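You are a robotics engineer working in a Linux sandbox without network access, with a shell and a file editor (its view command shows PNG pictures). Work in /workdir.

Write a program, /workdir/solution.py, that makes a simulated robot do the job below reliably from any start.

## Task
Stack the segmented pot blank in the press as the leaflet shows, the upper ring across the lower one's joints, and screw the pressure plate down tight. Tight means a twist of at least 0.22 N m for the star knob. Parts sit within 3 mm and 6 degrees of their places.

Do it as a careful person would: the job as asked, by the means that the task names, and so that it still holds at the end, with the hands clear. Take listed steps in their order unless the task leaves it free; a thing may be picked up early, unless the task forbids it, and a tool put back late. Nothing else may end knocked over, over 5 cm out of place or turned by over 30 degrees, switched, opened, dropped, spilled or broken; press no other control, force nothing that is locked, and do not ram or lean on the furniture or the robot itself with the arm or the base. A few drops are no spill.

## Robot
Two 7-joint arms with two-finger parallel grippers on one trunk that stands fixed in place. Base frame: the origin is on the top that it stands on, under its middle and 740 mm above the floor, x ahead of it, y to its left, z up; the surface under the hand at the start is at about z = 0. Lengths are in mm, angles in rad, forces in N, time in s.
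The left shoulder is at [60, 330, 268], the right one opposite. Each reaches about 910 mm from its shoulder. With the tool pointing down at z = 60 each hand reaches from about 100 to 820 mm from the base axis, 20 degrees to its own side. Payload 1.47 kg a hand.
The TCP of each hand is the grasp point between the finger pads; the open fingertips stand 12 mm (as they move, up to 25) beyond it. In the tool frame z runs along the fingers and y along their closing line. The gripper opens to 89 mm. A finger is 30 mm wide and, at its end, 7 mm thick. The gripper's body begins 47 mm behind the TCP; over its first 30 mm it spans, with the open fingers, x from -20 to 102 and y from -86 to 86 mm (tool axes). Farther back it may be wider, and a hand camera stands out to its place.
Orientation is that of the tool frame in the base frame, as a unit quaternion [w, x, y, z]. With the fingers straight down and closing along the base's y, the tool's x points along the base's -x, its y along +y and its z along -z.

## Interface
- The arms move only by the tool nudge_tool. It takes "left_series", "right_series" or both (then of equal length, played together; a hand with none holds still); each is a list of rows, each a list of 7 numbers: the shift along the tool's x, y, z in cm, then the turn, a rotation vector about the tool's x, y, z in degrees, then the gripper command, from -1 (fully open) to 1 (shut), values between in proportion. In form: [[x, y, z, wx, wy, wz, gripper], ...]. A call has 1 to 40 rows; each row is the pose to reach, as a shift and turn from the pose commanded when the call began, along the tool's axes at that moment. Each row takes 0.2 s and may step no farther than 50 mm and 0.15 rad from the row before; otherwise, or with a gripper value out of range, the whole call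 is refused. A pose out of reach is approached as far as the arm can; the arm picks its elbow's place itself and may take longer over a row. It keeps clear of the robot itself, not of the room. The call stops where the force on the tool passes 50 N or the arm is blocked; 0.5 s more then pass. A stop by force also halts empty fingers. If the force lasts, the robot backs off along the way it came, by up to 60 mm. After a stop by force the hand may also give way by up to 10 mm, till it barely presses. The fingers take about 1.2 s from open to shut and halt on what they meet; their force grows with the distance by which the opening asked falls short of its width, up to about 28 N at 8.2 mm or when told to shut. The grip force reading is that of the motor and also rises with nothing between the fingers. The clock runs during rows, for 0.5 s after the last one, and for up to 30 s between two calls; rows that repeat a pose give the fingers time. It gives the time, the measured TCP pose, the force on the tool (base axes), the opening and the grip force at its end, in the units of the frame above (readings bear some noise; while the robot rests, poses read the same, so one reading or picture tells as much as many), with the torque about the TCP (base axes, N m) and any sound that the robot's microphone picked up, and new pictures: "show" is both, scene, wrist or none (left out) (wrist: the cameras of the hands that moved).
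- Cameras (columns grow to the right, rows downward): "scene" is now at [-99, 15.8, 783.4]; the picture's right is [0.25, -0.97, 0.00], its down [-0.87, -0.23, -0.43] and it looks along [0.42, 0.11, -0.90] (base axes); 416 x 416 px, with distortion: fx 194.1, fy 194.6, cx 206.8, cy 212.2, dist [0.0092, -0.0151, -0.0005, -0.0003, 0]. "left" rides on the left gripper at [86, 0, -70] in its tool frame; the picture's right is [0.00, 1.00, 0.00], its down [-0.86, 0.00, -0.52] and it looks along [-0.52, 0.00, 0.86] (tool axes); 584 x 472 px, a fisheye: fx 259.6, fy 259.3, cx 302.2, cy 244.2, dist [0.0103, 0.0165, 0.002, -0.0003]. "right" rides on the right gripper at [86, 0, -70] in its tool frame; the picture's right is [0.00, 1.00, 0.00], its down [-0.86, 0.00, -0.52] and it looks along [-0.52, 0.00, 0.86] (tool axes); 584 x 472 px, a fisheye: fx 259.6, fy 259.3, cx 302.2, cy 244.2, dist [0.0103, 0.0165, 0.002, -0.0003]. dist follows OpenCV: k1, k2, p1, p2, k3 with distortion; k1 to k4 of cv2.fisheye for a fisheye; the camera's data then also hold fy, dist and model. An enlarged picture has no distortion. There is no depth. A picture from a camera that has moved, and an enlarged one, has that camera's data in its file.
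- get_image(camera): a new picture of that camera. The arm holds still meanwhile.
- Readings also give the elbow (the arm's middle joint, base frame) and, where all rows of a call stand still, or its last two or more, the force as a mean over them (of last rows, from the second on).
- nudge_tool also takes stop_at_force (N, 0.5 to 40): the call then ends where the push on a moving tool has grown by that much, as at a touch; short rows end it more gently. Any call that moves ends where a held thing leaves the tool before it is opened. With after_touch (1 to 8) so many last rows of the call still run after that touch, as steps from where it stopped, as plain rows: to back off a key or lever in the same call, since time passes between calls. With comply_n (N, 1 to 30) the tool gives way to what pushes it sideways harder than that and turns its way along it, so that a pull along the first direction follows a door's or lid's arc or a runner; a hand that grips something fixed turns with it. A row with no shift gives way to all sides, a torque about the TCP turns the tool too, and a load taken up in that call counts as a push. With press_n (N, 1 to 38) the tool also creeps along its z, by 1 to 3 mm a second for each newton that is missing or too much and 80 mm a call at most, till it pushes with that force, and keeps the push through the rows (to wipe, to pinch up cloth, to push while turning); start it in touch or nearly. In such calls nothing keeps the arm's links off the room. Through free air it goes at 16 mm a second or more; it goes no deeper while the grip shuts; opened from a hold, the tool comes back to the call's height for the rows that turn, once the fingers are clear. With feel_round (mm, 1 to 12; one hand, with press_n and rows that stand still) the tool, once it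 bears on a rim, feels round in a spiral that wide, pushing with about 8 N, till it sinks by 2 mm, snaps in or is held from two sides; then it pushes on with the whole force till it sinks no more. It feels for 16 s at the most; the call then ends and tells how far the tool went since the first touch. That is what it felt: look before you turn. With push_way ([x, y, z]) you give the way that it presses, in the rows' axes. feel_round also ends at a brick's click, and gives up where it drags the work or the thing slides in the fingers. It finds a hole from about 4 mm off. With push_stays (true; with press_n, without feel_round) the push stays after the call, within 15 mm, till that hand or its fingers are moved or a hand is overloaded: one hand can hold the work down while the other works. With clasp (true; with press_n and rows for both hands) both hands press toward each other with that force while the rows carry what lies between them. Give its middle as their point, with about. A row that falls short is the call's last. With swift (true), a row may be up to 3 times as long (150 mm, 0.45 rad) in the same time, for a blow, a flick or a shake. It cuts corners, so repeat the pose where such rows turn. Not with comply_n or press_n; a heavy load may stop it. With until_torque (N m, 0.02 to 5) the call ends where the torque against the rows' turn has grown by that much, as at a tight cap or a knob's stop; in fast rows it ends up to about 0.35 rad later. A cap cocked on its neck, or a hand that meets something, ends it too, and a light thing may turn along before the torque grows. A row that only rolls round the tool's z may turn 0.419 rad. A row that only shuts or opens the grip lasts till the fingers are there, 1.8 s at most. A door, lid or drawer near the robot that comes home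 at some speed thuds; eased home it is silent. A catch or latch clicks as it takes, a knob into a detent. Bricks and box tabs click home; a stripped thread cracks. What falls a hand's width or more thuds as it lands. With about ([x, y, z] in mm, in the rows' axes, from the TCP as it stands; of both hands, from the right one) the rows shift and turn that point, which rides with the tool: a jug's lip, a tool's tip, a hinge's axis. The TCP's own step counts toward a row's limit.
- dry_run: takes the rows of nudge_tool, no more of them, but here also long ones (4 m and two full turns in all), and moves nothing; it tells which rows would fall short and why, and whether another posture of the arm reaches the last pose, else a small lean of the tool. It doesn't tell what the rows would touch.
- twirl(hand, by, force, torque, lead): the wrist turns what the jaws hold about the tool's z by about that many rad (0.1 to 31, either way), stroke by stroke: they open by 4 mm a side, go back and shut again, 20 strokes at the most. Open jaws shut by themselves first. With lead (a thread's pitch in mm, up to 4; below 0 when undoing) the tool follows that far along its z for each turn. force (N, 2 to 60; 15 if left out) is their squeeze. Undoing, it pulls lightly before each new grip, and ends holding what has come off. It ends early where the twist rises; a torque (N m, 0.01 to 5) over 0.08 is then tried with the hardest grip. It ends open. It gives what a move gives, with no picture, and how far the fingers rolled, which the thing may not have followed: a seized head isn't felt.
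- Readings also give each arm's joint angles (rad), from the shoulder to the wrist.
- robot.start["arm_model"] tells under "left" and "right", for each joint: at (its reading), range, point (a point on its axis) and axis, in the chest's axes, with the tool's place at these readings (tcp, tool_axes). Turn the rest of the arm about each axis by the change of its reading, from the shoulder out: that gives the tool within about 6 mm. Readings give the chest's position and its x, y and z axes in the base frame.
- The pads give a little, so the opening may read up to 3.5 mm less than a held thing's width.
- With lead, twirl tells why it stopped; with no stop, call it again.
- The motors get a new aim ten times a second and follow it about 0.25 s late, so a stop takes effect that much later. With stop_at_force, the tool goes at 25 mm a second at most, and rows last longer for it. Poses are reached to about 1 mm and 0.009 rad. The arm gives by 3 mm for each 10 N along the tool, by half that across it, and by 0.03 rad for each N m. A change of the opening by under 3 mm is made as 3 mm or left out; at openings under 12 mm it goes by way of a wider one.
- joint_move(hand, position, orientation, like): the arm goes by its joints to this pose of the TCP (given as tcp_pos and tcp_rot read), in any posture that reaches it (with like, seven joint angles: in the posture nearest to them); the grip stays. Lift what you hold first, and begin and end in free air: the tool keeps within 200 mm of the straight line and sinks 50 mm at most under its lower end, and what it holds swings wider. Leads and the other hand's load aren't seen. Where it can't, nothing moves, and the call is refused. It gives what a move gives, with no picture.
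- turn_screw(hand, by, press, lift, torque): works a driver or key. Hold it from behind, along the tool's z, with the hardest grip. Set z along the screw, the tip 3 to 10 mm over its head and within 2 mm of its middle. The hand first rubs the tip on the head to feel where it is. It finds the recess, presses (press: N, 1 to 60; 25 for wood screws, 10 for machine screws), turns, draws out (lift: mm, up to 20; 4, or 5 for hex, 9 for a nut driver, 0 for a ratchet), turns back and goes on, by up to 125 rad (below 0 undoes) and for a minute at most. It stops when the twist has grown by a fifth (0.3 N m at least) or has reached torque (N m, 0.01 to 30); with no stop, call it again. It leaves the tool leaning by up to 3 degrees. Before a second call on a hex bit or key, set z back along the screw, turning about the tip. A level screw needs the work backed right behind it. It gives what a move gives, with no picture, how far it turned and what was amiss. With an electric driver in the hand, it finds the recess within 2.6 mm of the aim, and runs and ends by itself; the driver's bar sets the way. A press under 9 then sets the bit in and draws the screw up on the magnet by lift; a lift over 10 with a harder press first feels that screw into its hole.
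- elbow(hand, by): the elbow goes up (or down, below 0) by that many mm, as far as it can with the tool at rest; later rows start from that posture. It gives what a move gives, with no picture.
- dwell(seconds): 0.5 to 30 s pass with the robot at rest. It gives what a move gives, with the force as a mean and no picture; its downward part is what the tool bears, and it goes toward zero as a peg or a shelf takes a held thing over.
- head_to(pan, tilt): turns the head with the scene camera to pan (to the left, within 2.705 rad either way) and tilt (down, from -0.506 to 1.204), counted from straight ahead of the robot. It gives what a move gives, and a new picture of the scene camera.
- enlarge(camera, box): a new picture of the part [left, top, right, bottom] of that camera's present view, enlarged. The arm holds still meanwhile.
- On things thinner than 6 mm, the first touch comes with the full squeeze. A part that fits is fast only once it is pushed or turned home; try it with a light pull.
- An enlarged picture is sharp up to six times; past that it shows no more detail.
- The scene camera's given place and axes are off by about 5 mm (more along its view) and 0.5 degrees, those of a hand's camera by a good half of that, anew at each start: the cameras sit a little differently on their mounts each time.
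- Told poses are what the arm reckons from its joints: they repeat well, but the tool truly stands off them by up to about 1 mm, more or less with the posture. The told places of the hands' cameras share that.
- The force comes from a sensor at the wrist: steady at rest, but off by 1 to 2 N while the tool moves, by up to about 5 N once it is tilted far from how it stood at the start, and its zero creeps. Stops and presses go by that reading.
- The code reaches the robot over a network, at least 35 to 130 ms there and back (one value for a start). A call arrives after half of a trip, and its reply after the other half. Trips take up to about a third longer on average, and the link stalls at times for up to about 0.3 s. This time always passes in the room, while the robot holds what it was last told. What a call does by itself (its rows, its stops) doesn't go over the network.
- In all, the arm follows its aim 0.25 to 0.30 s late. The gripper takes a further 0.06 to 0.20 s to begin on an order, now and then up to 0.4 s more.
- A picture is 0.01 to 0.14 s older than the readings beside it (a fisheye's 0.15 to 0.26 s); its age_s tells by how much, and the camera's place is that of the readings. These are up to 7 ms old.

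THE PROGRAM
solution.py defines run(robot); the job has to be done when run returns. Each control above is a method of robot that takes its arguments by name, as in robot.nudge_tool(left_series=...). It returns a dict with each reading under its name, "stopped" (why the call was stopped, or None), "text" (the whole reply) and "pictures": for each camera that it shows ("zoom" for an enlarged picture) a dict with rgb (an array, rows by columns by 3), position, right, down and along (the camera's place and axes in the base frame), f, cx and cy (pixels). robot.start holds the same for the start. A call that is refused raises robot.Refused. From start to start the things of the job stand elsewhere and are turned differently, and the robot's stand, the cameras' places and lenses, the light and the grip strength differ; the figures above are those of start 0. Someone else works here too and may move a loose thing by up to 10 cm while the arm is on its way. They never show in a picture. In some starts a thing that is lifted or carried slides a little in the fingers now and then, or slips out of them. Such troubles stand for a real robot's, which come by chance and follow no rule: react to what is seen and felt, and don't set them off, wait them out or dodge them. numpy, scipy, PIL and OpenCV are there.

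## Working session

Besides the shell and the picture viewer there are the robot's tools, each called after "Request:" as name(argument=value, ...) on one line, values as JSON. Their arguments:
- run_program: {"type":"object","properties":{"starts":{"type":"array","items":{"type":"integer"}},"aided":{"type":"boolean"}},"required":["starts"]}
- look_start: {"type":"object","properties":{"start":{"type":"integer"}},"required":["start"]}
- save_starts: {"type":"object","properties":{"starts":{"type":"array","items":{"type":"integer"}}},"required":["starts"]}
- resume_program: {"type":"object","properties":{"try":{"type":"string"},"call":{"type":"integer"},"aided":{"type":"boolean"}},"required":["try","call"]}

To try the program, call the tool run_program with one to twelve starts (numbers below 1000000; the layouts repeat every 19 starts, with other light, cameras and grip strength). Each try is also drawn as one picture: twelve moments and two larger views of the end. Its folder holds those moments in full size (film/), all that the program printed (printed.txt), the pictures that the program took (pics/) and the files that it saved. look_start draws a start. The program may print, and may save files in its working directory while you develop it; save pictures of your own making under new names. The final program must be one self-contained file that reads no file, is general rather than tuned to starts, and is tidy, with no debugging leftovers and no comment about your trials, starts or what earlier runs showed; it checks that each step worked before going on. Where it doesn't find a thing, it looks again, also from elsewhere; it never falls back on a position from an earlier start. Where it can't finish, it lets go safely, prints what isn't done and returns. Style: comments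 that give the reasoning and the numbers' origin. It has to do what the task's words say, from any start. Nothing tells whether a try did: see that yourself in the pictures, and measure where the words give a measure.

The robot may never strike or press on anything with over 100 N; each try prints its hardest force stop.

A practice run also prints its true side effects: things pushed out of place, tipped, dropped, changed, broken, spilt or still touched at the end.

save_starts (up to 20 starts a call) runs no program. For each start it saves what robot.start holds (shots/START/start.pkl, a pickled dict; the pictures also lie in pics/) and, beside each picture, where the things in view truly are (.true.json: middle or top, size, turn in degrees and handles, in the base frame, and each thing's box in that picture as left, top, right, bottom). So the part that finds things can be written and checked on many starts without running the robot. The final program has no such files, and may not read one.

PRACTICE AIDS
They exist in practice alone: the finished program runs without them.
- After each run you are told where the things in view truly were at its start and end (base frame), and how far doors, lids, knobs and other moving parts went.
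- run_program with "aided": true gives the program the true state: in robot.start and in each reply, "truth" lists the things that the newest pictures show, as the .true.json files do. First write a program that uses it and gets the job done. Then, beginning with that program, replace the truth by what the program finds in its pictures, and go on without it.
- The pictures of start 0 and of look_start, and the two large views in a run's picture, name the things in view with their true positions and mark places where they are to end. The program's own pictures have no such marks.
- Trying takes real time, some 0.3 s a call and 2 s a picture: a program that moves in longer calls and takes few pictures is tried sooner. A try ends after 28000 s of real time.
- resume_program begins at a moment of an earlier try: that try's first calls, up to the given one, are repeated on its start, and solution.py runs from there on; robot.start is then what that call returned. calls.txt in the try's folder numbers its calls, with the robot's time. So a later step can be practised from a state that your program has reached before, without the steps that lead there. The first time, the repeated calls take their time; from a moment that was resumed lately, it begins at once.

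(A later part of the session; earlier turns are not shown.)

Request:
run_program(starts=[2,4,6,10,11,14,16,18])

```text
start 2: the program ran to its end; ended at 1588 s after 881 calls; force stops 0; side effects: none; picture: runs/027_start2/film.png
truly, at the start (base frame, mm): walnut segment middle [304.0, -84.0, 11.0], turned 117.0 degrees; walnut segment middle [563.0, -582.0, 11.0], turned -36.0 degrees; maple segment middle [213.0, -268.0, 11.0], turned 130.0 degrees; maple segment middle [115.0, -567.0, 11.0], turned -121.0 degrees; padauk segment middle [205.0, -731.0, 11.0], turned 95.0 degrees; padauk segment middle [202.0, 39.0, 11.0], turned 18.0 degrees; walnut segment middle [360.0, -604.0, 11.0], turned -68.0 degrees; walnut segment middle [195.0, -439.0, 11.0], turned 143.0 degrees; maple segment middle [64.0, -127.0, 11.0], turned -56.0 degrees; maple segment middle [477.0, -547.0, 11.0], turned 99.0 degrees; padauk segment middle [442.0, 80.0, 11.0], turned -8.0 degrees; padauk segment middle [194.0, -171.0, 11.0], turned -160.0 degrees; pressure plate middle [340.0, -725.0, 16.0], turned 90.0 degrees; star knob middle [361.0, 155.0, 12.0], turned 108.0 degrees; leaflet middle [578.0, -265.0, 133.0], turned -95.0 degrees; steel spike middle [410.0, 340.0, 52.0], turned 90.0 degrees
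truly, at the end (base frame, mm): walnut segment middle [300.0, -310.0, 29.0], turned -90.0 degrees; walnut segment middle [400.0, -310.0, 29.0], turned 90.0 degrees; maple segment middle [349.0, -360.0, 51.0], turned 0.0 degrees; maple segment middle [324.0, -353.0, 29.0], turned -29.0 degrees; padauk segment middle [394.0, -335.0, 51.0], turned 59.0 degrees; padauk segment middle [376.0, -353.0, 29.0], turned 29.0 degrees; walnut segment middle [305.0, -335.0, 51.0], turned -59.0 degrees; walnut segment middle [395.0, -285.0, 51.0], turned 120.0 degrees; maple segment middle [352.0, -260.0, 51.0], turned 180.0 degrees; maple segment middle [374.0, -266.0, 29.0], turned 150.0 degrees; padauk segment middle [324.0, -267.0, 29.0], turned -150.0 degrees; padauk segment middle [306.0, -285.0, 51.0], turned -120.0 degrees; pressure plate middle [344.0, -462.0, 26.0], turned 86.0 degrees; star knob middle [361.0, 155.0, 12.0], turned 108.0 degrees; cork guard middle [275.0, 445.0, 12.0], turned 90.0 degrees
At the second maple segment of the upper ring: the maple is not where it was.
At the pressure plate: the plate slipped out of the fingers.
At the pressure plate: what lies there is no plate, or does not lie level.
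At the pressure plate: what lies there is no plate, or does not lie level.
At the pressure plate: what lies there is no plate, or does not lie level.
At the pressure plate: what lies there is no plate, or does not lie level.
At the pressure plate: what lies there is no plate, or does not lie level.
At the pressure plate: the fingers met something at the plate.
At the pressure plate: what lies there is no plate, or does not lie level.
Giving up: the pressure plate has had its 16 tries.
Not done: pressure plate, star knob, screwing the knob tight.

start 4: the program ran to its end; ended at 1341 s after 814 calls; force stops 0; side effects: none; picture: runs/027_start4/film.png
truly, at the start (base frame, mm): walnut segment middle [522.0, 453.0, 11.0], turned -128.0 degrees; walnut segment middle [200.0, -13.0, 11.0], turned 22.0 degrees; maple segment middle [121.0, 417.0, 11.0], turned 158.0 degrees; maple segment middle [174.0, -135.0, 11.0], turned 75.0 degrees; padauk segment middle [151.0, 87.0, 11.0], turned 21.0 degrees; padauk segment middle [367.0, 302.0, 11.0], turned -100.0 degrees; walnut segment middle [276.0, -217.0, 11.0], turned -16.0 degrees; walnut segment middle [449.0, -169.0, 11.0], turned -146.0 degrees; maple segment middle [280.0, 408.0, 11.0], turned 153.0 degrees; maple segment middle [388.0, -82.0, 11.0], turned -28.0 degrees; padauk segment middle [484.0, 201.0, 11.0], turned -80.0 degrees; padauk segment middle [200.0, 191.0, 11.0], turned 74.0 degrees; pressure plate middle [340.0, -369.0, 16.0], turned -72.0 degrees; star knob middle [400.0, 460.0, 12.0], turned -157.0 degrees; leaflet middle [625.0, 74.0, 133.0], turned -88.0 degrees
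truly, at the end (base frame, mm): walnut segment middle [400.0, 90.0, 29.0], turned 90.0 degrees; walnut segment middle [394.0, 116.0, 51.0], turned 120.0 degrees; maple segment middle [350.0, 39.0, 51.0], turned 0.0 degrees; maple segment middle [375.0, 134.0, 29.0], turned 150.0 degrees; padauk segment middle [306.0, 116.0, 51.0], turned -120.0 degrees; padauk segment middle [324.0, 134.0, 29.0], turned -150.0 degrees; walnut segment middle [300.0, 90.0, 29.0], turned -90.0 degrees; walnut segment middle [306.0, 65.0, 51.0], turned -59.0 degrees; maple segment middle [350.0, 141.0, 51.0], turned -180.0 degrees; maple segment middle [325.0, 47.0, 29.0], turned -29.0 degrees; padauk segment middle [395.0, 66.0, 51.0], turned 59.0 degrees; padauk segment middle [375.0, 47.0, 29.0], turned 29.0 degrees; pressure plate middle [338.0, -59.0, 26.0], turned 179.0 degrees; star knob middle [400.0, 460.0, 12.0], turned -157.0 degrees; steel spike middle [410.0, 740.0, 52.0], turned 90.0 degrees; steel spike middle [410.0, 780.0, 52.0], turned 90.0 degrees
At the second maple segment of the upper ring: the left arm may not go there (it found no way there; nothing moved).
At the second maple segment of the upper ring: the right arm may not go there (it found no way there; nothing moved).
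At the pressure plate: the plate slipped out of the fingers.
At the pressure plate: the fingers met something at the plate.
At the pressure plate: the fingers met something at the plate.
At the pressure plate: what lies there is no plate, or does not lie level.
At the pressure plate: what lies there is no plate, or does not lie level.
At the pressure plate: what lies there is no plate, or does not lie level.
At the pressure plate: the fingers met something at the plate.
At the pressure plate: the fingers met something at the plate.
At the pressure plate: the fingers met something at the plate.
At the pressure plate: the fingers met something at the plate.
At the pressure plate: the fingers met something at the plate.
Giving up: the pressure plate has had its 16 tries.
Not done: pressure plate, star knob, screwing the knob tight.

start 6: the program ran to its end; ended at 1273 s after 778 calls; force stops 0; side effects: none; picture: runs/027_start6/film.png
truly, at the start (base frame, mm): walnut segment middle [466.0, -77.0, 11.0], turned 83.0 degrees; walnut segment middle [155.0, -96.0, 11.0], turned 59.0 degrees; maple segment middle [376.0, 178.0, 11.0], turned -6.0 degrees; maple segment middle [422.0, -222.0, 11.0], turned -6.0 degrees; padauk segment middle [365.0, -313.0, 11.0], turned 155.0 degrees; padauk segment middle [366.0, -130.0, 11.0], turned -45.0 degrees; walnut segment middle [195.0, -14.0, 11.0], turned -154.0 degrees; walnut segment middle [65.0, -162.0, 11.0], turned 90.0 degrees; maple segment middle [281.0, 430.0, 11.0], turned -21.0 degrees; maple segment middle [289.0, -214.0, 11.0], turned -119.0 degrees; padauk segment middle [149.0, 69.0, 11.0], turned -21.0 degrees; padauk segment middle [557.0, 271.0, 11.0], turned -95.0 degrees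; pressure plate middle [271.0, -455.0, 16.0], turned -121.0 degrees; star knob middle [301.0, 242.0, 12.0], turned 12.0 degrees; leaflet middle [628.0, -34.0, 133.0], turned -91.0 degrees
truly, at the end (base frame, mm): walnut segment middle [307.0, -35.0, 51.0], turned -61.0 degrees; walnut segment middle [401.0, -10.0, 29.0], turned 90.0 degrees; maple segment middle [375.0, 33.0, 29.0], turned 150.0 degrees; maple segment middle [352.0, 41.0, 51.0], turned 179.0 degrees; padauk segment middle [325.0, 34.0, 29.0], turned -150.0 degrees; padauk segment middle [394.0, -35.0, 51.0], turned 60.0 degrees; walnut segment middle [300.0, -9.0, 29.0], turned -90.0 degrees; walnut segment middle [395.0, 16.0, 51.0], turned 120.0 degrees; maple segment middle [324.0, -53.0, 29.0], turned -30.0 degrees; maple segment middle [350.0, -60.0, 51.0], turned -1.0 degrees; padauk segment middle [375.0, -53.0, 29.0], turned 30.0 degrees; padauk segment middle [306.0, 16.0, 51.0], turned -120.0 degrees; pressure plate middle [350.0, -9.0, 78.0], turned -72.0 degrees; star knob middle [350.0, -10.0, 106.0], turned 83.0 degrees; steel spike middle [410.0, 640.0, 52.0], turned 90.0 degrees; drilled spike block middle [410.0, 700.0, 14.0], turned -90.0 degrees
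At the second maple segment of the lower ring: the fingers missed the maple.
At the pressure plate: the plate slipped out of the fingers.
The second walnut segment of the upper ring is out of place.
The first padauk segment of the upper ring is out of place.
The second padauk segment of the upper ring is out of place.
At the first padauk segment of the upper ring: the padauk slipped out of the fingers.
At the star knob: the knob slipped out of the fingers.
At the star knob: what lies there is no knob, or does not lie level.
The blank is stacked and the knob is tight.

start 10: the program ran to its end; ended at 1969 s after 1132 calls; force stops 0; side effects: none; picture: runs/027_start10/film.png
truly, at the start (base frame, mm): walnut segment middle [480.0, 137.0, 11.0], turned -86.0 degrees; walnut segment middle [421.0, -273.0, 11.0], turned -118.0 degrees; maple segment middle [126.0, 16.0, 11.0], turned 62.0 degrees; maple segment middle [486.0, -271.0, 11.0], turned 104.0 degrees; padauk segment middle [245.0, -188.0, 11.0], turned -144.0 degrees; padauk segment middle [351.0, 180.0, 11.0], turned -165.0 degrees; walnut segment middle [158.0, -111.0, 11.0], turned 48.0 degrees; walnut segment middle [461.0, -170.0, 11.0], turned 72.0 degrees; maple segment middle [381.0, 325.0, 11.0], turned -65.0 degrees; maple segment middle [252.0, -328.0, 11.0], turned 169.0 degrees; padauk segment middle [65.0, 201.0, 11.0], turned -129.0 degrees; padauk segment middle [294.0, 124.0, 11.0], turned -171.0 degrees; pressure plate middle [415.0, -415.0, 16.0], turned -157.0 degrees; star knob middle [143.0, 398.0, 12.0], turned 105.0 degrees; leaflet middle [628.0, 15.0, 133.0], turned -93.0 degrees
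truly, at the end (base frame, mm): walnut segment middle [306.0, -35.0, 51.0], turned -60.0 degrees; walnut segment middle [401.0, -10.0, 29.0], turned 90.0 degrees; maple segment middle [350.0, 42.0, 51.0], turned 179.0 degrees; padauk segment middle [325.0, 34.0, 29.0], turned -150.0 degrees; padauk segment middle [376.0, -53.0, 29.0], turned 30.0 degrees; walnut segment middle [300.0, -9.0, 29.0], turned -90.0 degrees; walnut segment middle [394.0, 16.0, 51.0], turned 120.0 degrees; maple segment middle [375.0, 33.0, 29.0], turned 150.0 degrees; maple segment middle [350.0, -60.0, 51.0], turned 0.0 degrees; padauk segment middle [394.0, -36.0, 51.0], turned 60.0 degrees; padauk segment middle [306.0, 16.0, 51.0], turned -120.0 degrees; pressure plate middle [350.0, -9.0, 78.0], turned -79.0 degrees; star knob middle [350.0, -10.0, 106.0], turned 61.0 degrees; cork guard middle [275.0, 745.0, 12.0], turned 90.0 degrees; cork guard middle [275.0, 690.0, 12.0], turned 90.0 degrees; cork guard middle [275.0, 635.0, 12.0], turned 90.0 degrees
At the first walnut segment of the lower ring: the walnut slipped out of the fingers.
At the second padauk segment of the lower ring: the padauk slipped out of the fingers.
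At the second walnut segment of the upper ring: the walnut slipped out of the fingers.
At the second maple segment of the upper ring: the maple slipped out of the fingers.
At the pressure plate: the plate slipped out of the fingers.
The first walnut segment of the upper ring is out of place.
The second walnut segment of the upper ring is out of place.
The first maple segment of the upper ring is out of place.
The first padauk segment of the upper ring is out of place.
At the first walnut segment of the upper ring: the fingers met something at the walnut.
At the first walnut segment of the upper ring: the fingers met something at the walnut.
At the first walnut segment of the upper ring: the fingers met something at the walnut.
The second padauk segment of the upper ring is out of place.
At the second padauk segment of the upper ring: what lies there is no padauk, or does not lie level.
At the star knob: what lies there is no knob, or does not lie level.
At the star knob: no knob is to be found.
At the star knob: the knob slipped out of the fingers.
The blank is stacked and the knob is tight.

start 11: the program ran to its end; ended at 1906 s after 1126 calls; force stops 0; side effects: none; picture: runs/027_start11/film.png
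truly, at the start (base frame, mm): walnut segment middle [210.0, 103.0, 11.0], turned 99.0 degrees; walnut segment middle [330.0, -280.0, 11.0], turned -81.0 degrees; maple segment middle [504.0, 250.0, 11.0], turned 135.0 degrees; maple segment middle [18.0, -221.0, 11.0], turned -109.0 degrees; padauk segment middle [159.0, -248.0, 11.0], turned -105.0 degrees; padauk segment middle [474.0, 55.0, 11.0], turned -96.0 degrees; walnut segment middle [206.0, 15.0, 11.0], turned -94.0 degrees; walnut segment middle [466.0, -280.0, 11.0], turned -121.0 degrees; maple segment middle [162.0, 192.0, 11.0], turned 88.0 degrees; maple segment middle [319.0, -450.0, 11.0], turned 22.0 degrees; padauk segment middle [330.0, 159.0, 11.0], turned 150.0 degrees; padauk segment middle [336.0, 28.0, 11.0], turned 5.0 degrees; pressure plate middle [299.0, -617.0, 16.0], turned -97.0 degrees; star knob middle [329.0, 282.0, 12.0], turned -169.0 degrees; leaflet middle [629.0, -184.0, 133.0], turned -89.0 degrees
truly, at the end (base frame, mm): walnut segment middle [400.0, -109.0, 29.0], turned 90.0 degrees; walnut segment middle [307.0, -135.0, 51.0], turned -60.0 degrees; maple segment middle [375.0, -66.0, 29.0], turned 150.0 degrees; maple segment middle [350.0, -161.0, 51.0], turned 1.0 degrees; padauk segment middle [394.0, -135.0, 51.0], turned 60.0 degrees; padauk segment middle [326.0, -67.0, 29.0], turned -150.0 degrees; walnut segment middle [300.0, -110.0, 29.0], turned -90.0 degrees; walnut segment middle [394.0, -85.0, 51.0], turned 121.0 degrees; maple segment middle [350.0, -59.0, 51.0], turned -179.0 degrees; maple segment middle [325.0, -153.0, 29.0], turned -30.0 degrees; padauk segment middle [375.0, -153.0, 29.0], turned 31.0 degrees; padauk segment middle [306.0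, -85.0, 51.0], turned -121.0 degrees; pressure plate middle [350.0, -110.0, 78.0], turned 80.0 degrees; star knob middle [350.0, -110.0, 106.0], turned -45.0 degrees; cork guard middle [275.0, 535.0, 12.0], turned 90.0 degrees; drilled spike block middle [410.0, 600.0, 14.0], turned -90.0 degrees
At the second walnut segment of the upper ring: the walnut is not where it was.
At the first padauk segment of the upper ring: the padauk has shifted too far in the fingers.
At the pressure plate: the plate slipped out of the fingers.
The first walnut segment of the upper ring is out of place.
The second walnut segment of the upper ring is out of place.
The second maple segment of the upper ring is out of place.
The second padauk segment of the upper ring is out of place.
The first maple segment of the upper ring is out of place.
At the second padauk segment of the upper ring: the second padauk segment of the upper ring met something above its place.
At the second padauk segment of the upper ring: the second padauk segment of the upper ring met something above its place.
At the pressure plate: no plate is to be found.
At the star knob: the knob slipped out of the fingers.
The blank is stacked and the knob is tight.

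start 14: the program ran to its end; ended at 1716 s after 1198 calls; force stops 0; side effects: none; picture: runs/027_start14/film.png
truly, at the start (base frame, mm): walnut segment middle [363.0, 400.0, 11.0], turned -105.0 degrees; walnut segment middle [193.0, -333.0, 11.0], turned -9.0 degrees; maple segment middle [441.0, 477.0, 11.0], turned -166.0 degrees; maple segment middle [383.0, -249.0, 11.0], turned 4.0 degrees; padauk segment middle [134.0, -225.0, 11.0], turned 64.0 degrees; padauk segment middle [170.0, 243.0, 11.0], turned -142.0 degrees; walnut segment middle [288.0, -231.0, 11.0], turned 53.0 degrees; walnut segment middle [238.0, -124.0, 11.0], turned -60.0 degrees; maple segment middle [242.0, 245.0, 11.0], turned -90.0 degrees; maple segment middle [118.0, 38.0, 11.0], turned 128.0 degrees; padauk segment middle [254.0, 335.0, 11.0], turned -164.0 degrees; padauk segment middle [337.0, 195.0, 11.0], turned -71.0 degrees; pressure plate middle [449.0, -390.0, 16.0], turned 119.0 degrees; star knob middle [32.0, 239.0, 12.0], turned 13.0 degrees; leaflet middle [543.0, 81.0, 133.0], turned -89.0 degrees
truly, at the end (base frame, mm): walnut segment middle [256.0, 16.0, 51.0], turned -60.0 degrees; walnut segment middle [345.0, 66.0, 51.0], turned 120.0 degrees; maple segment middle [325.0, 84.0, 29.0], turned 150.0 degrees; padauk segment middle [345.0, 15.0, 51.0], turned 60.0 degrees; walnut segment middle [350.0, 41.0, 29.0], turned 90.0 degrees; walnut segment middle [250.0, 41.0, 29.0], turned -90.0 degrees; maple segment middle [300.0, 91.0, 51.0], turned 180.0 degrees; padauk segment middle [255.0, 66.0, 51.0], turned -119.0 degrees; padauk segment middle [275.0, 84.0, 29.0], turned -150.0 degrees; pressure plate middle [300.0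, 40.0, 78.0], turned -19.0 degrees; star knob middle [178.0, 297.0, 12.0], turned -80.0 degrees; cork guard middle [225.0, 740.0, 12.0], turned 90.0 degrees; cork guard middle [225.0, 685.0, 12.0], turned 90.0 degrees; cork guard middle [225.0, 795.0, 12.0], turned 90.0 degrees; drilled spike block middle [360.0, 750.0, 14.0], turned -90.0 degrees
At the second maple segment of the upper ring: the maple has shifted too far in the fingers.
At the second padauk segment of the upper ring: the right arm may not go down to the padauk.
At the second padauk segment of the upper ring: the right arm may not go down to the padauk.
At the pressure plate: the plate slipped out of the fingers.
The first walnut segment of the upper ring is out of place.
The second walnut segment of the upper ring is out of place.
The second maple segment of the upper ring is out of place.
The second padauk segment of the upper ring is out of place.
The first maple segment of the upper ring is out of place.
At the star knob: the right arm may not go there (it found no way there; nothing moved).
At the star knob: the knob slipped out of the fingers.
At the star knob: what lies there is no knob, or does not lie level.
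At the star knob: the right arm may not go there (it found no way there; nothing moved).
At the star knob: the left arm may not go down to the knob.
At the star knob: the right arm may not go there (it found no way there; nothing moved).
At the star knob: the left arm may not go down to the knob.
At the star knob: the right arm may not go there (it found no way there; nothing moved).
At the star knob: the left arm may not go down to the knob.
At the star knob: the right arm may not go there (it found no way there; nothing moved).
At the star knob: the right arm may not go there (it found no way there; nothing moved).
At the star knob: the left arm may not go down to the knob.
At the star knob: the right arm may not go there (it found no way there; nothing moved).
At the star knob: the right arm may not go there (it found no way there; nothing moved).
Giving up: the star knob has had its 16 tries.
Not done: star knob, screwing the knob tight.

start 16: the program ran to its end; ended at 2025 s after 1253 calls; force stops 0; side effects: none; picture: runs/027_start16/film.png
truly, at the start (base frame, mm): walnut segment middle [381.0, 544.0, 11.0], turned 19.0 degrees; walnut segment middle [179.0, -33.0, 11.0], turned 156.0 degrees; maple segment middle [183.0, 435.0, 11.0], turned -135.0 degrees; maple segment middle [143.0, -130.0, 11.0], turned -169.0 degrees; padauk segment middle [163.0, 76.0, 11.0], turned 100.0 degrees; padauk segment middle [476.0, 128.0, 11.0], turned -55.0 degrees; walnut segment middle [188.0, 233.0, 11.0], turned -133.0 degrees; walnut segment middle [495.0, -122.0, 11.0], turned 80.0 degrees; maple segment middle [438.0, 470.0, 11.0], turned 122.0 degrees; maple segment middle [385.0, -6.0, 11.0], turned 160.0 degrees; padauk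 segment middle [291.0, 360.0, 11.0], turned -126.0 degrees; padauk segment middle [359.0, 617.0, 11.0], turned 153.0 degrees; pressure plate middle [397.0, -267.0, 16.0], turned 178.0 degrees; star knob middle [267.0, 627.0, 12.0], turned -179.0 degrees; leaflet middle [628.0, 87.0, 133.0], turned -90.0 degrees
truly, at the end (base frame, mm): maple segment middle [351.0, 139.0, 51.0], turned 0.0 degrees; maple segment middle [325.0, 147.0, 29.0], turned -30.0 degrees; padauk segment middle [307.0, 216.0, 51.0], turned 60.0 degrees; padauk segment middle [395.0, 165.0, 51.0], turned 60.0 degrees; walnut segment middle [300.0, 190.0, 29.0], turned -90.0 degrees; walnut segment middle [306.0, 165.0, 51.0], turned -60.0 degrees; maple segment middle [350.0, 242.0, 51.0], turned -180.0 degrees; padauk segment middle [324.0, 233.0, 29.0], turned -150.0 degrees; padauk segment middle [375.0, 147.0, 29.0], turned 30.0 degrees; pressure plate middle [350.0, 191.0, 78.0], turned 64.0 degrees; star knob middle [561.0, -532.0, 23.0], turned -71.0 degrees; drilled spike block middle [410.0, 900.0, 14.0], turned -90.0 degrees
At the first padauk segment of the lower ring: the padauk slipped out of the fingers.
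At the second padauk segment of the upper ring: the padauk lies otherwise than it seemed to.
At the second padauk segment of the upper ring: the padauk lies otherwise than it seemed to.
At the pressure plate: the plate slipped out of the fingers.
The first walnut segment of the upper ring is out of place.
The second maple segment of the upper ring is out of place.
The second padauk segment of the upper ring is out of place.
The second walnut segment of the upper ring is out of place.
The first padauk segment of the upper ring is out of place.
At the star knob: the knob slipped out of the fingers.
At the star knob: what lies there is no knob, or does not lie level.
At the star knob: the knob slipped out of the fingers.
At the star knob: no knob is to be found.
At the star knob: no knob is to be found.
At the star knob: no knob is to be found.
Giving up: the star knob has had its 16 tries.
Not done: star knob, screwing the knob tight.

start 18: the program ran to its end; ended at 885 s after 588 calls; force stops 0; side effects: none; picture: runs/027_start18/film.png
truly, at the start (base frame, mm): walnut segment middle [426.0, 363.0, 11.0], turned 49.0 degrees; walnut segment middle [312.0, -98.0, 11.0], turned -163.0 degrees; maple segment middle [356.0, 530.0, 11.0], turned -120.0 degrees; maple segment middle [108.0, -130.0, 11.0], turned 91.0 degrees; padauk segment middle [336.0, 4.0, 11.0], turned -132.0 degrees; padauk segment middle [256.0, 618.0, 11.0], turned -51.0 degrees; walnut segment middle [89.0, 119.0, 11.0], turned -51.0 degrees; walnut segment middle [473.0, -46.0, 11.0], turned 147.0 degrees; maple segment middle [190.0, 514.0, 11.0], turned 125.0 degrees; maple segment middle [570.0, -31.0, 11.0], turned 70.0 degrees; padauk segment middle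 [486.0, 562.0, 11.0], turned 12.0 degrees; padauk segment middle [176.0, 252.0, 11.0], turned -104.0 degrees; pressure plate middle [392.0, -274.0, 16.0], turned 152.0 degrees; star knob middle [342.0, 424.0, 12.0], turned 102.0 degrees; leaflet middle [602.0, 239.0, 133.0], turned -91.0 degrees
truly, at the end (base frame, mm): walnut segment middle [300.0, 190.0, 29.0], turned -90.0 degrees; walnut segment middle [397.0, 219.0, 51.0], turned 126.0 degrees; maple segment middle [374.0, 234.0, 29.0], turned 150.0 degrees; maple segment middle [325.0, 147.0, 29.0], turned -29.0 degrees; padauk segment middle [324.0, 234.0, 29.0], turned -150.0 degrees; padauk segment middle [305.0, 218.0, 51.0], turned -123.0 degrees; walnut segment middle [296.0, 169.0, 51.0], turned -60.0 degrees; walnut segment middle [400.0, 190.0, 29.0], turned 90.0 degrees; maple segment middle [350.0, 163.0, 51.0], turned 2.0 degrees; maple segment middle [350.0, 242.0, 51.0], turned -179.0 degrees; padauk segment middle [376.0, 148.0, 29.0], turned 29.0 degrees; padauk segment middle [404.0, 170.0, 51.0], turned 62.0 degrees; pressure plate middle [368.0, 69.0, 37.0], turned 96.0 degrees; star knob middle [342.0, 424.0, 12.0], turned 102.0 degrees; drilled spike block middle [410.0, 900.0, 14.0], turned -90.0 degrees
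At the pressure plate: the plate slipped out of the fingers.
At the pressure plate: the fingers met something at the plate.
At the pressure plate: the fingers met something at the plate.
At the pressure plate: the fingers met something at the plate.
At the pressure plate: the fingers met something at the plate.
At the pressure plate: the fingers met something at the plate.
At the pressure plate: the fingers met something at the plate.
At the pressure plate: the fingers met something at the plate.
At the pressure plate: the fingers met something at the plate.
At the pressure plate: the fingers met something at the plate.
At the pressure plate: the fingers met something at the plate.
At the pressure plate: the fingers met something at the plate.
At the pressure plate: the fingers met something at the plate.
At the pressure plate: the fingers met something at the plate.
Giving up: the pressure plate has had its 16 tries.
Not done: pressure plate, star knob, screwing the knob tight.
```

```bash
cd /workdir; for s in 2 4 18; do echo "=== $s"; grep -n -A60 'DROP' runs/027_start$s/debug.txt | grep -v 'stray?' | cut -c1-220 | head -60; done; cat dev/debug.py
```

```text
=== 2
180:558 DROP 133.54 pressure plate
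181-559 PRINT At the pressure plate: the plate slipped out of the fingers.
182-572 parked right <-1.97 0.01 0.75 1.65 0.03 1.70 -0.02>
183-591 parked left <-2.09 0.02 0.88 1.65 0.02 1.70 -0.01>
184-610 parked right <-2.42 0.03 1.22 1.65 0.01 1.70 -0.01>
185-628 parked left <-2.16 0.02 0.95 1.65 0.02 1.70 -0.01>
186-646 parked right <-2.32 0.03 1.11 1.65 0.01 1.70 -0.01>
187-664 parked left <-2.28 0.02 1.07 1.65 0.02 1.70 -0.02>
202-686 stray plate [350.4 -309.8 0.0] (339.3 -435.3 41.7 | -152.2 -7.5 8.0)
203-710 pick plate right <-1.73 0.00 0.00 8.00> 57.00 0.26 (344.5 -429.1 44.2 | -152.2 -7.5 8.0) 1.27
204-710 PRINT At the pressure plate: what lies there is no plate, or does not lie level.
205-724 parked right <-1.93 0.01 0.71 1.65 0.02 1.70 -0.02>
206-743 parked left <-2.11 0.02 0.90 1.64 0.02 1.71 -0.01>
207-761 parked right <-2.40 0.03 1.18 1.65 0.01 1.70 -0.01>
208-779 parked left <-2.11 0.02 0.90 1.65 0.02 1.70 -0.02>
209-797 parked right <-1.99 0.02 0.78 1.65 0.02 1.70 -0.02>
210-815 parked left <-2.38 0.03 1.17 1.65 0.01 1.70 -0.01>
225-836 stray plate [350.4 -309.8 0.0] (348.1 -435.4 47.6 | -94.4 -121.0 -16.1)
226-861 pick plate right <2.91 0.00 0.00 8.00> 57.00 0.19 (345.9 -424.8 53.2 | -94.4 -121.0 -16.1) 1.36
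227-861 PRINT At the pressure plate: what lies there is no plate, or does not lie level.
228-876 parked right <-1.96 0.01 0.74 1.66 0.03 1.70 -0.02>
229-894 parked left <-2.08 0.02 0.86 1.65 0.02 1.70 -0.02>
230-913 parked right <-2.37 0.02 1.16 1.65 0.02 1.70 -0.02>
231-931 parked left <-2.42 0.04 1.22 1.65 0.01 1.70 -0.00>
232-949 parked right <-2.00 0.02 0.78 1.65 0.02 1.70 -0.02>
233-967 parked left <-2.37 0.02 1.15 1.66 0.02 1.70 -0.02>
=== 4
205:668 DROP 134.96 pressure plate
206-669 PRINT At the pressure plate: the plate slipped out of the fingers.
207-685 parked right <-2.39 0.02 1.18 1.66 0.02 1.70 -0.01>
208-703 parked left <-2.08 0.02 0.86 1.65 0.02 1.70 -0.02>
209-722 parked right <-2.39 0.03 1.18 1.65 0.01 1.70 -0.00>
210-740 parked left <-2.39 0.03 1.18 1.65 0.01 1.70 -0.01>
211-758 parked right <-2.35 0.03 1.14 1.65 0.01 1.70 -0.01>
212-776 parked left <-2.24 0.02 1.02 1.65 0.02 1.70 -0.02>
227-799 stray plate [349.5 90.7 -0.0] (339.9 -35.7 39.7 | 12.0 169.3 42.2)
228-826 pick plate right <1.68 -0.28 0.00 8.00> 57.00 0.10 (346.6 -30.4 43.4 | 12.0 169.3 42.2) 1.49
229-832 STOP nudge_tool stopped in row 6 (right hand): F 6 <[346.2 -27.7 53.0] [0.0 -0.2 0.9]>
230-833 STOP nudge_tool stopped in row 1 (right hand): F 1 <[345.5 -27.9 53.0] [-0.1 -0.4 1.1]>
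231-833 PRINT At the pressure plate: the fingers met something at the plate.
232-839 pick plate right <1.68 -0.28 0.00 8.00> 57.00 0.10 (343.0 -29.3 43.5 | 12.0 169.3 42.2) 1.44
233-844 STOP nudge_tool stopped in row 6 (right hand): F 6 <[342.8 -26.0 53.3] [-0.1 0.1 0.9]>
234-845 STOP nudge_tool stopped in row 1 (right hand): F 1 <[342.4 -26.3 53.2] [-0.6 -0.6 1.1]>
235-845 PRINT At the pressure plate: the fingers met something at the plate.
236-850 pick plate right <1.68 -0.28 0.00 8.00> 57.00 0.09 (341.9 -29.3 43.4 | 12.0 169.3 42.2) 1.38
237-850 PRINT At the pressure plate: what lies there is no plate, or does not lie level.
238-866 parked right <-2.38 0.02 1.17 1.66 0.02 1.70 -0.01>
239-884 parked left <-2.11 0.02 0.89 1.65 0.02 1.70 -0.02>
240-903 parked right <-2.39 0.03 1.18 1.65 0.01 1.70 -0.01>
241-921 parked left <-2.09 0.01 0.87 1.65 0.02 1.70 -0.02>
242-940 parked right <-2.00 0.02 0.78 1.65 0.02 1.70 -0.02>
243-957 parked left <-2.32 0.03 1.11 1.65 0.01 1.70 -0.01>
258-979 stray plate [349.5 90.7 -0.0] (342.7 -33.7 37.9 | -26.3 158.1 27.7)
259-1004 parked right <-2.21 0.02 1.00 1.65 0.02 1.70 -0.02>
260-1010 pick plate left <7.70 0.00 0.00 8.00> 57.00 0.80 (340.5 -35.3 36.6 | -26.3 158.1 27.7) 1.16
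261-1010 PRINT At the pressure plate: what lies there is no plate, or does not lie level.
262-1023 parked left <-2.39 0.03 1.18 1.65 0.01 1.70 -0.01>
263-1041 parked right <-2.10 0.02 0.88 1.65 0.02 1.70 -0.02>
264-1060 parked left <-2.39 0.04 1.18 1.65 0.00 1.70 -0.00>
265-1078 parked right <-2.14 0.01 0.92 1.65 0.02 1.70 -0.02>
=== 18
171:588 DROP 126.26 pressure plate
172-590 PRINT At the pressure plate: the plate slipped out of the fingers.
173-605 parked right <-2.31 0.03 1.10 1.65 0.01 1.70 -0.01>
174-624 parked left <-2.10 0.02 0.88 1.65 0.02 1.70 -0.02>
175-642 parked right <-2.40 0.03 1.19 1.65 0.01 1.70 -0.01>
176-661 parked left <-2.15 0.02 0.94 1.65 0.02 1.70 -0.02>
177-679 parked right <-2.42 0.03 1.22 1.65 0.01 1.70 -0.01>
178-697 parked left <-2.34 0.02 1.13 1.65 0.02 1.70 -0.01>
193-719 stray plate [349.9 190.4 0.0] (359.6 64.2 32.6 | -116.6 118.1 22.5)
194-744 pick plate right <3.03 0.00 0.00 8.00> 57.00 0.38 (361.1 63.3 32.2 | -116.6 118.1 22.5) 3.00
195-748 STOP nudge_tool stopped in row 3 (right hand): F 6 <[362.4 56.4 52.9] [0.2 -0.3 -1.4]>
196-750 STOP nudge_tool stopped in row 2 (right hand): F 5 <[362.4 56.2 52.8] [0.1 -0.7 -1.1]>
197-750 PRINT At the pressure plate: the fingers met something at the plate.
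198-755 pick plate right <3.03 0.00 0.00 8.00> 57.00 0.38 (361.4 63.4 32.2 | -116.6 118.1 22.5) 2.98
199-761 STOP nudge_tool stopped in row 3 (right hand): F 5 <[362.3 57.1 53.1] [0.0 -0.1 -1.1]>
200-762 STOP nudge_tool stopped in row 2 (right hand): F 5 <[362.3 56.7 53.0] [0.0 -0.2 -1.7]>
201-762 PRINT At the pressure plate: the fingers met something at the plate.
202-767 pick plate right <3.03 0.00 0.00 8.00> 57.00 0.38 (361.6 63.5 32.3 | -116.6 118.1 22.5) 2.99
203-771 STOP nudge_tool stopped in row 3 (right hand): F 6 <[362.6 56.9 53.2] [0.2 -0.3 -1.1]>
204-772 STOP nudge_tool stopped in row 2 (right hand): F 5 <[362.5 56.7 53.1] [0.3 -0.2 -1.3]>
205-772 PRINT At the pressure plate: the fingers met something at the plate.
206-777 pick plate right <3.03 0.00 0.00 8.00> 57.00 0.36 (361.7 63.6 32.3 | -116.6 118.1 22.5) 3.01
207-781 STOP nudge_tool stopped in row 3 (right hand): F 5 <[362.7 56.3 52.6] [0.2 -0.1 -1.7]>
208-782 STOP nudge_tool stopped in row 2 (right hand): F 5 <[362.7 56.3 52.6] [0.1 -0.3 -1.4]>
209-782 PRINT At the pressure plate: the fingers met something at the plate.
210-787 pick plate right <3.03 0.00 0.00 8.00> 57.00 0.38 (362.5 64.5 32.6 | -116.6 118.1 22.5) 2.92
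211-791 STOP nudge_tool stopped in row 3 (right hand): F 6 <[363.2 57.0 52.9] [0.3 -0.2 -1.7]>
212-792 STOP nudge_tool stopped in row 2 (right hand): F 5 <[363.3 57.2 52.9] [0.0 -0.2 -1.3]>
213-792 PRINT At the pressure plate: the fingers met something at the plate.
214-797 pick plate right <3.03 0.00 0.00 8.00> 57.00 0.38 (364.0 65.9 33.1 | -116.6 118.1 22.5) 3.03
215-803 STOP nudge_tool stopped in row 3 (right hand): F 6 <[364.9 58.7 53.1] [0.0 -0.8 -1.0]>
216-804 STOP nudge_tool stopped in row 2 (right hand): F 4 <[365.1 58.7 53.1] [0.3 -0.7 -1.1]>
217-804 PRINT At the pressure plate: the fingers met something at the plate.
218-809 pick plate right <3.03 0.00 0.00 8.00> 57.00 0.45 (364.0 65.6 33.0 | -116.6 118.1 22.5) 2.94
219-813 STOP nudge_tool stopped in row 3 (right hand): F 6 <[364.9 58.1 52.7] [0.1 -0.5 -1.3]>
220-814 STOP nudge_tool stopped in row 2 (right hand): F 4 <[365.1 58.3 52.7] [-0.1 -0.3 -1.3]>
221-814 PRINT At the pressure plate: the fingers met something at the plate.
222-819 pick plate right <3.03 0.00 0.00 8.00> 57.00 0.47 (364.5 66.6 33.3 | -116.6 118.1 22.5) 2.83
223-823 STOP nudge_tool stopped in row 3 (right hand): F 6 <[364.8 59.5 53.2] [0.1 -0.3 -0.9]>
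224-825 STOP nudge_tool stopped in row 2 (right hand): F 4 <[365.0 59.3 53.1] [0.0 -0.8 -1.1]>
225-825 PRINT At the pressure plate: the fingers met something at the plate.
226-830 pick plate right <3.03 0.00 0.00 8.00> 57.00 0.54 (364.9 66.9 33.4 | -116.6 118.1 22.5) 2.77
227-834 STOP nudge_tool stopped in row 3 (right hand): F 6 <[365.1 59.5 53.3] [0.2 -0.9 -1.5]>
228-835 STOP nudge_tool stopped in row 2 (right hand): F 4 <[365.3 59.7 53.2] [0.3 -0.3 -1.8]>
229-835 PRINT At the pressure plate: the fingers met something at the plate.
230-840 pick plate right <3.03 0.00 0.00 8.00> 57.00 0.50 (366.2 67.9 33.7 | -116.6 118.1 22.5) 2.78
231-844 STOP nudge_tool stopped in row 3 (right hand): F 6 <[366.8 60.7 53.2] [0.3 -0.6 -1.3]>
def debug(*things):
    def show(t):
        if isinstance(t,np.ndarray) and t.shape==(4,4):
            return '(%.1f %.1f %.1f | %.1f %.1f %.1f)'%(*t[:3,3],*np.degrees(Rotation.from_matrix(t[:3,:3]).as_rotvec()))
        if isinstance(t,np.ndarray): return '['+' '.join('%.1f'%v for v in t.ravel())+']'
        if isinstance(t,(float,np.floating)): return '%.2f'%t
        if isinstance(t,(tuple,list)): return '<'+' '.join(show(v) for v in t)+'>'
        return str(t)
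    with open('debug.txt','a') as f: f.write('%d '%CALLS[0]+' '.join(show(t) for t in things)+'\n')
CALLS=[0]
_call=Rig.call
def _counted(self,name,**kw):
    r=_call(self,name,**kw); CALLS[0]=r['t']
    if r['stopped']: debug('STOP',name,r['stopped'].split('; the comm')[0].replace('the force on the tool changed by as much as was asked','F'),len(kw.get('left_series') or kw.get('right_series') or []),*[(a.tcp[:3,3],a.force) for a in self.arms.values() if not a.parked])
    return r
Rig.call=_counted
_print=print
def print(*a): debug('PRINT',*a); _print(*a)
_call2=Rig.call
def _refusing(self,name,**kw):
    try: return _call2(self,name,**kw)
    except self.robot.Refused as e:
        if name=='joint_move':
            a=self.arms[kw['hand']]; path=np.linspace(a.posture,kw['like'],15); g=a.gaps_now(path)[0]
            debug('REFUSED',str(e)[:50],kw['hand'],np.round(a.posture,2).tolist(),np.round(kw['like'],2).tolist(),np.array(kw['position']),'gaps',g[0],g.min(),g[-1])
        else: debug('REFUSED',name,str(e)[:150])
        raise
Rig.call=_refusing
_fill=Job.fill
def _keeping(self,place):
    import pickle,os
    S=dict(press=self.press,leaflet=self.leaflet,span=self.span,loose=[(p.name,p.frame,p.doubt) for p in self.loose],
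           placed={k.title:p.frame for k,p in self.placed.items()},arms={h:(a.press,a.mount,a.aim,a.asked_opening,a.parked) for h,a in self.arms.items()})
    pickle.dump(S,open('state_%04d.pkl'%CALLS[0],'wb')); debug('FILL',place.title)
    return _fill(self,place)
Job.fill=_keeping
```

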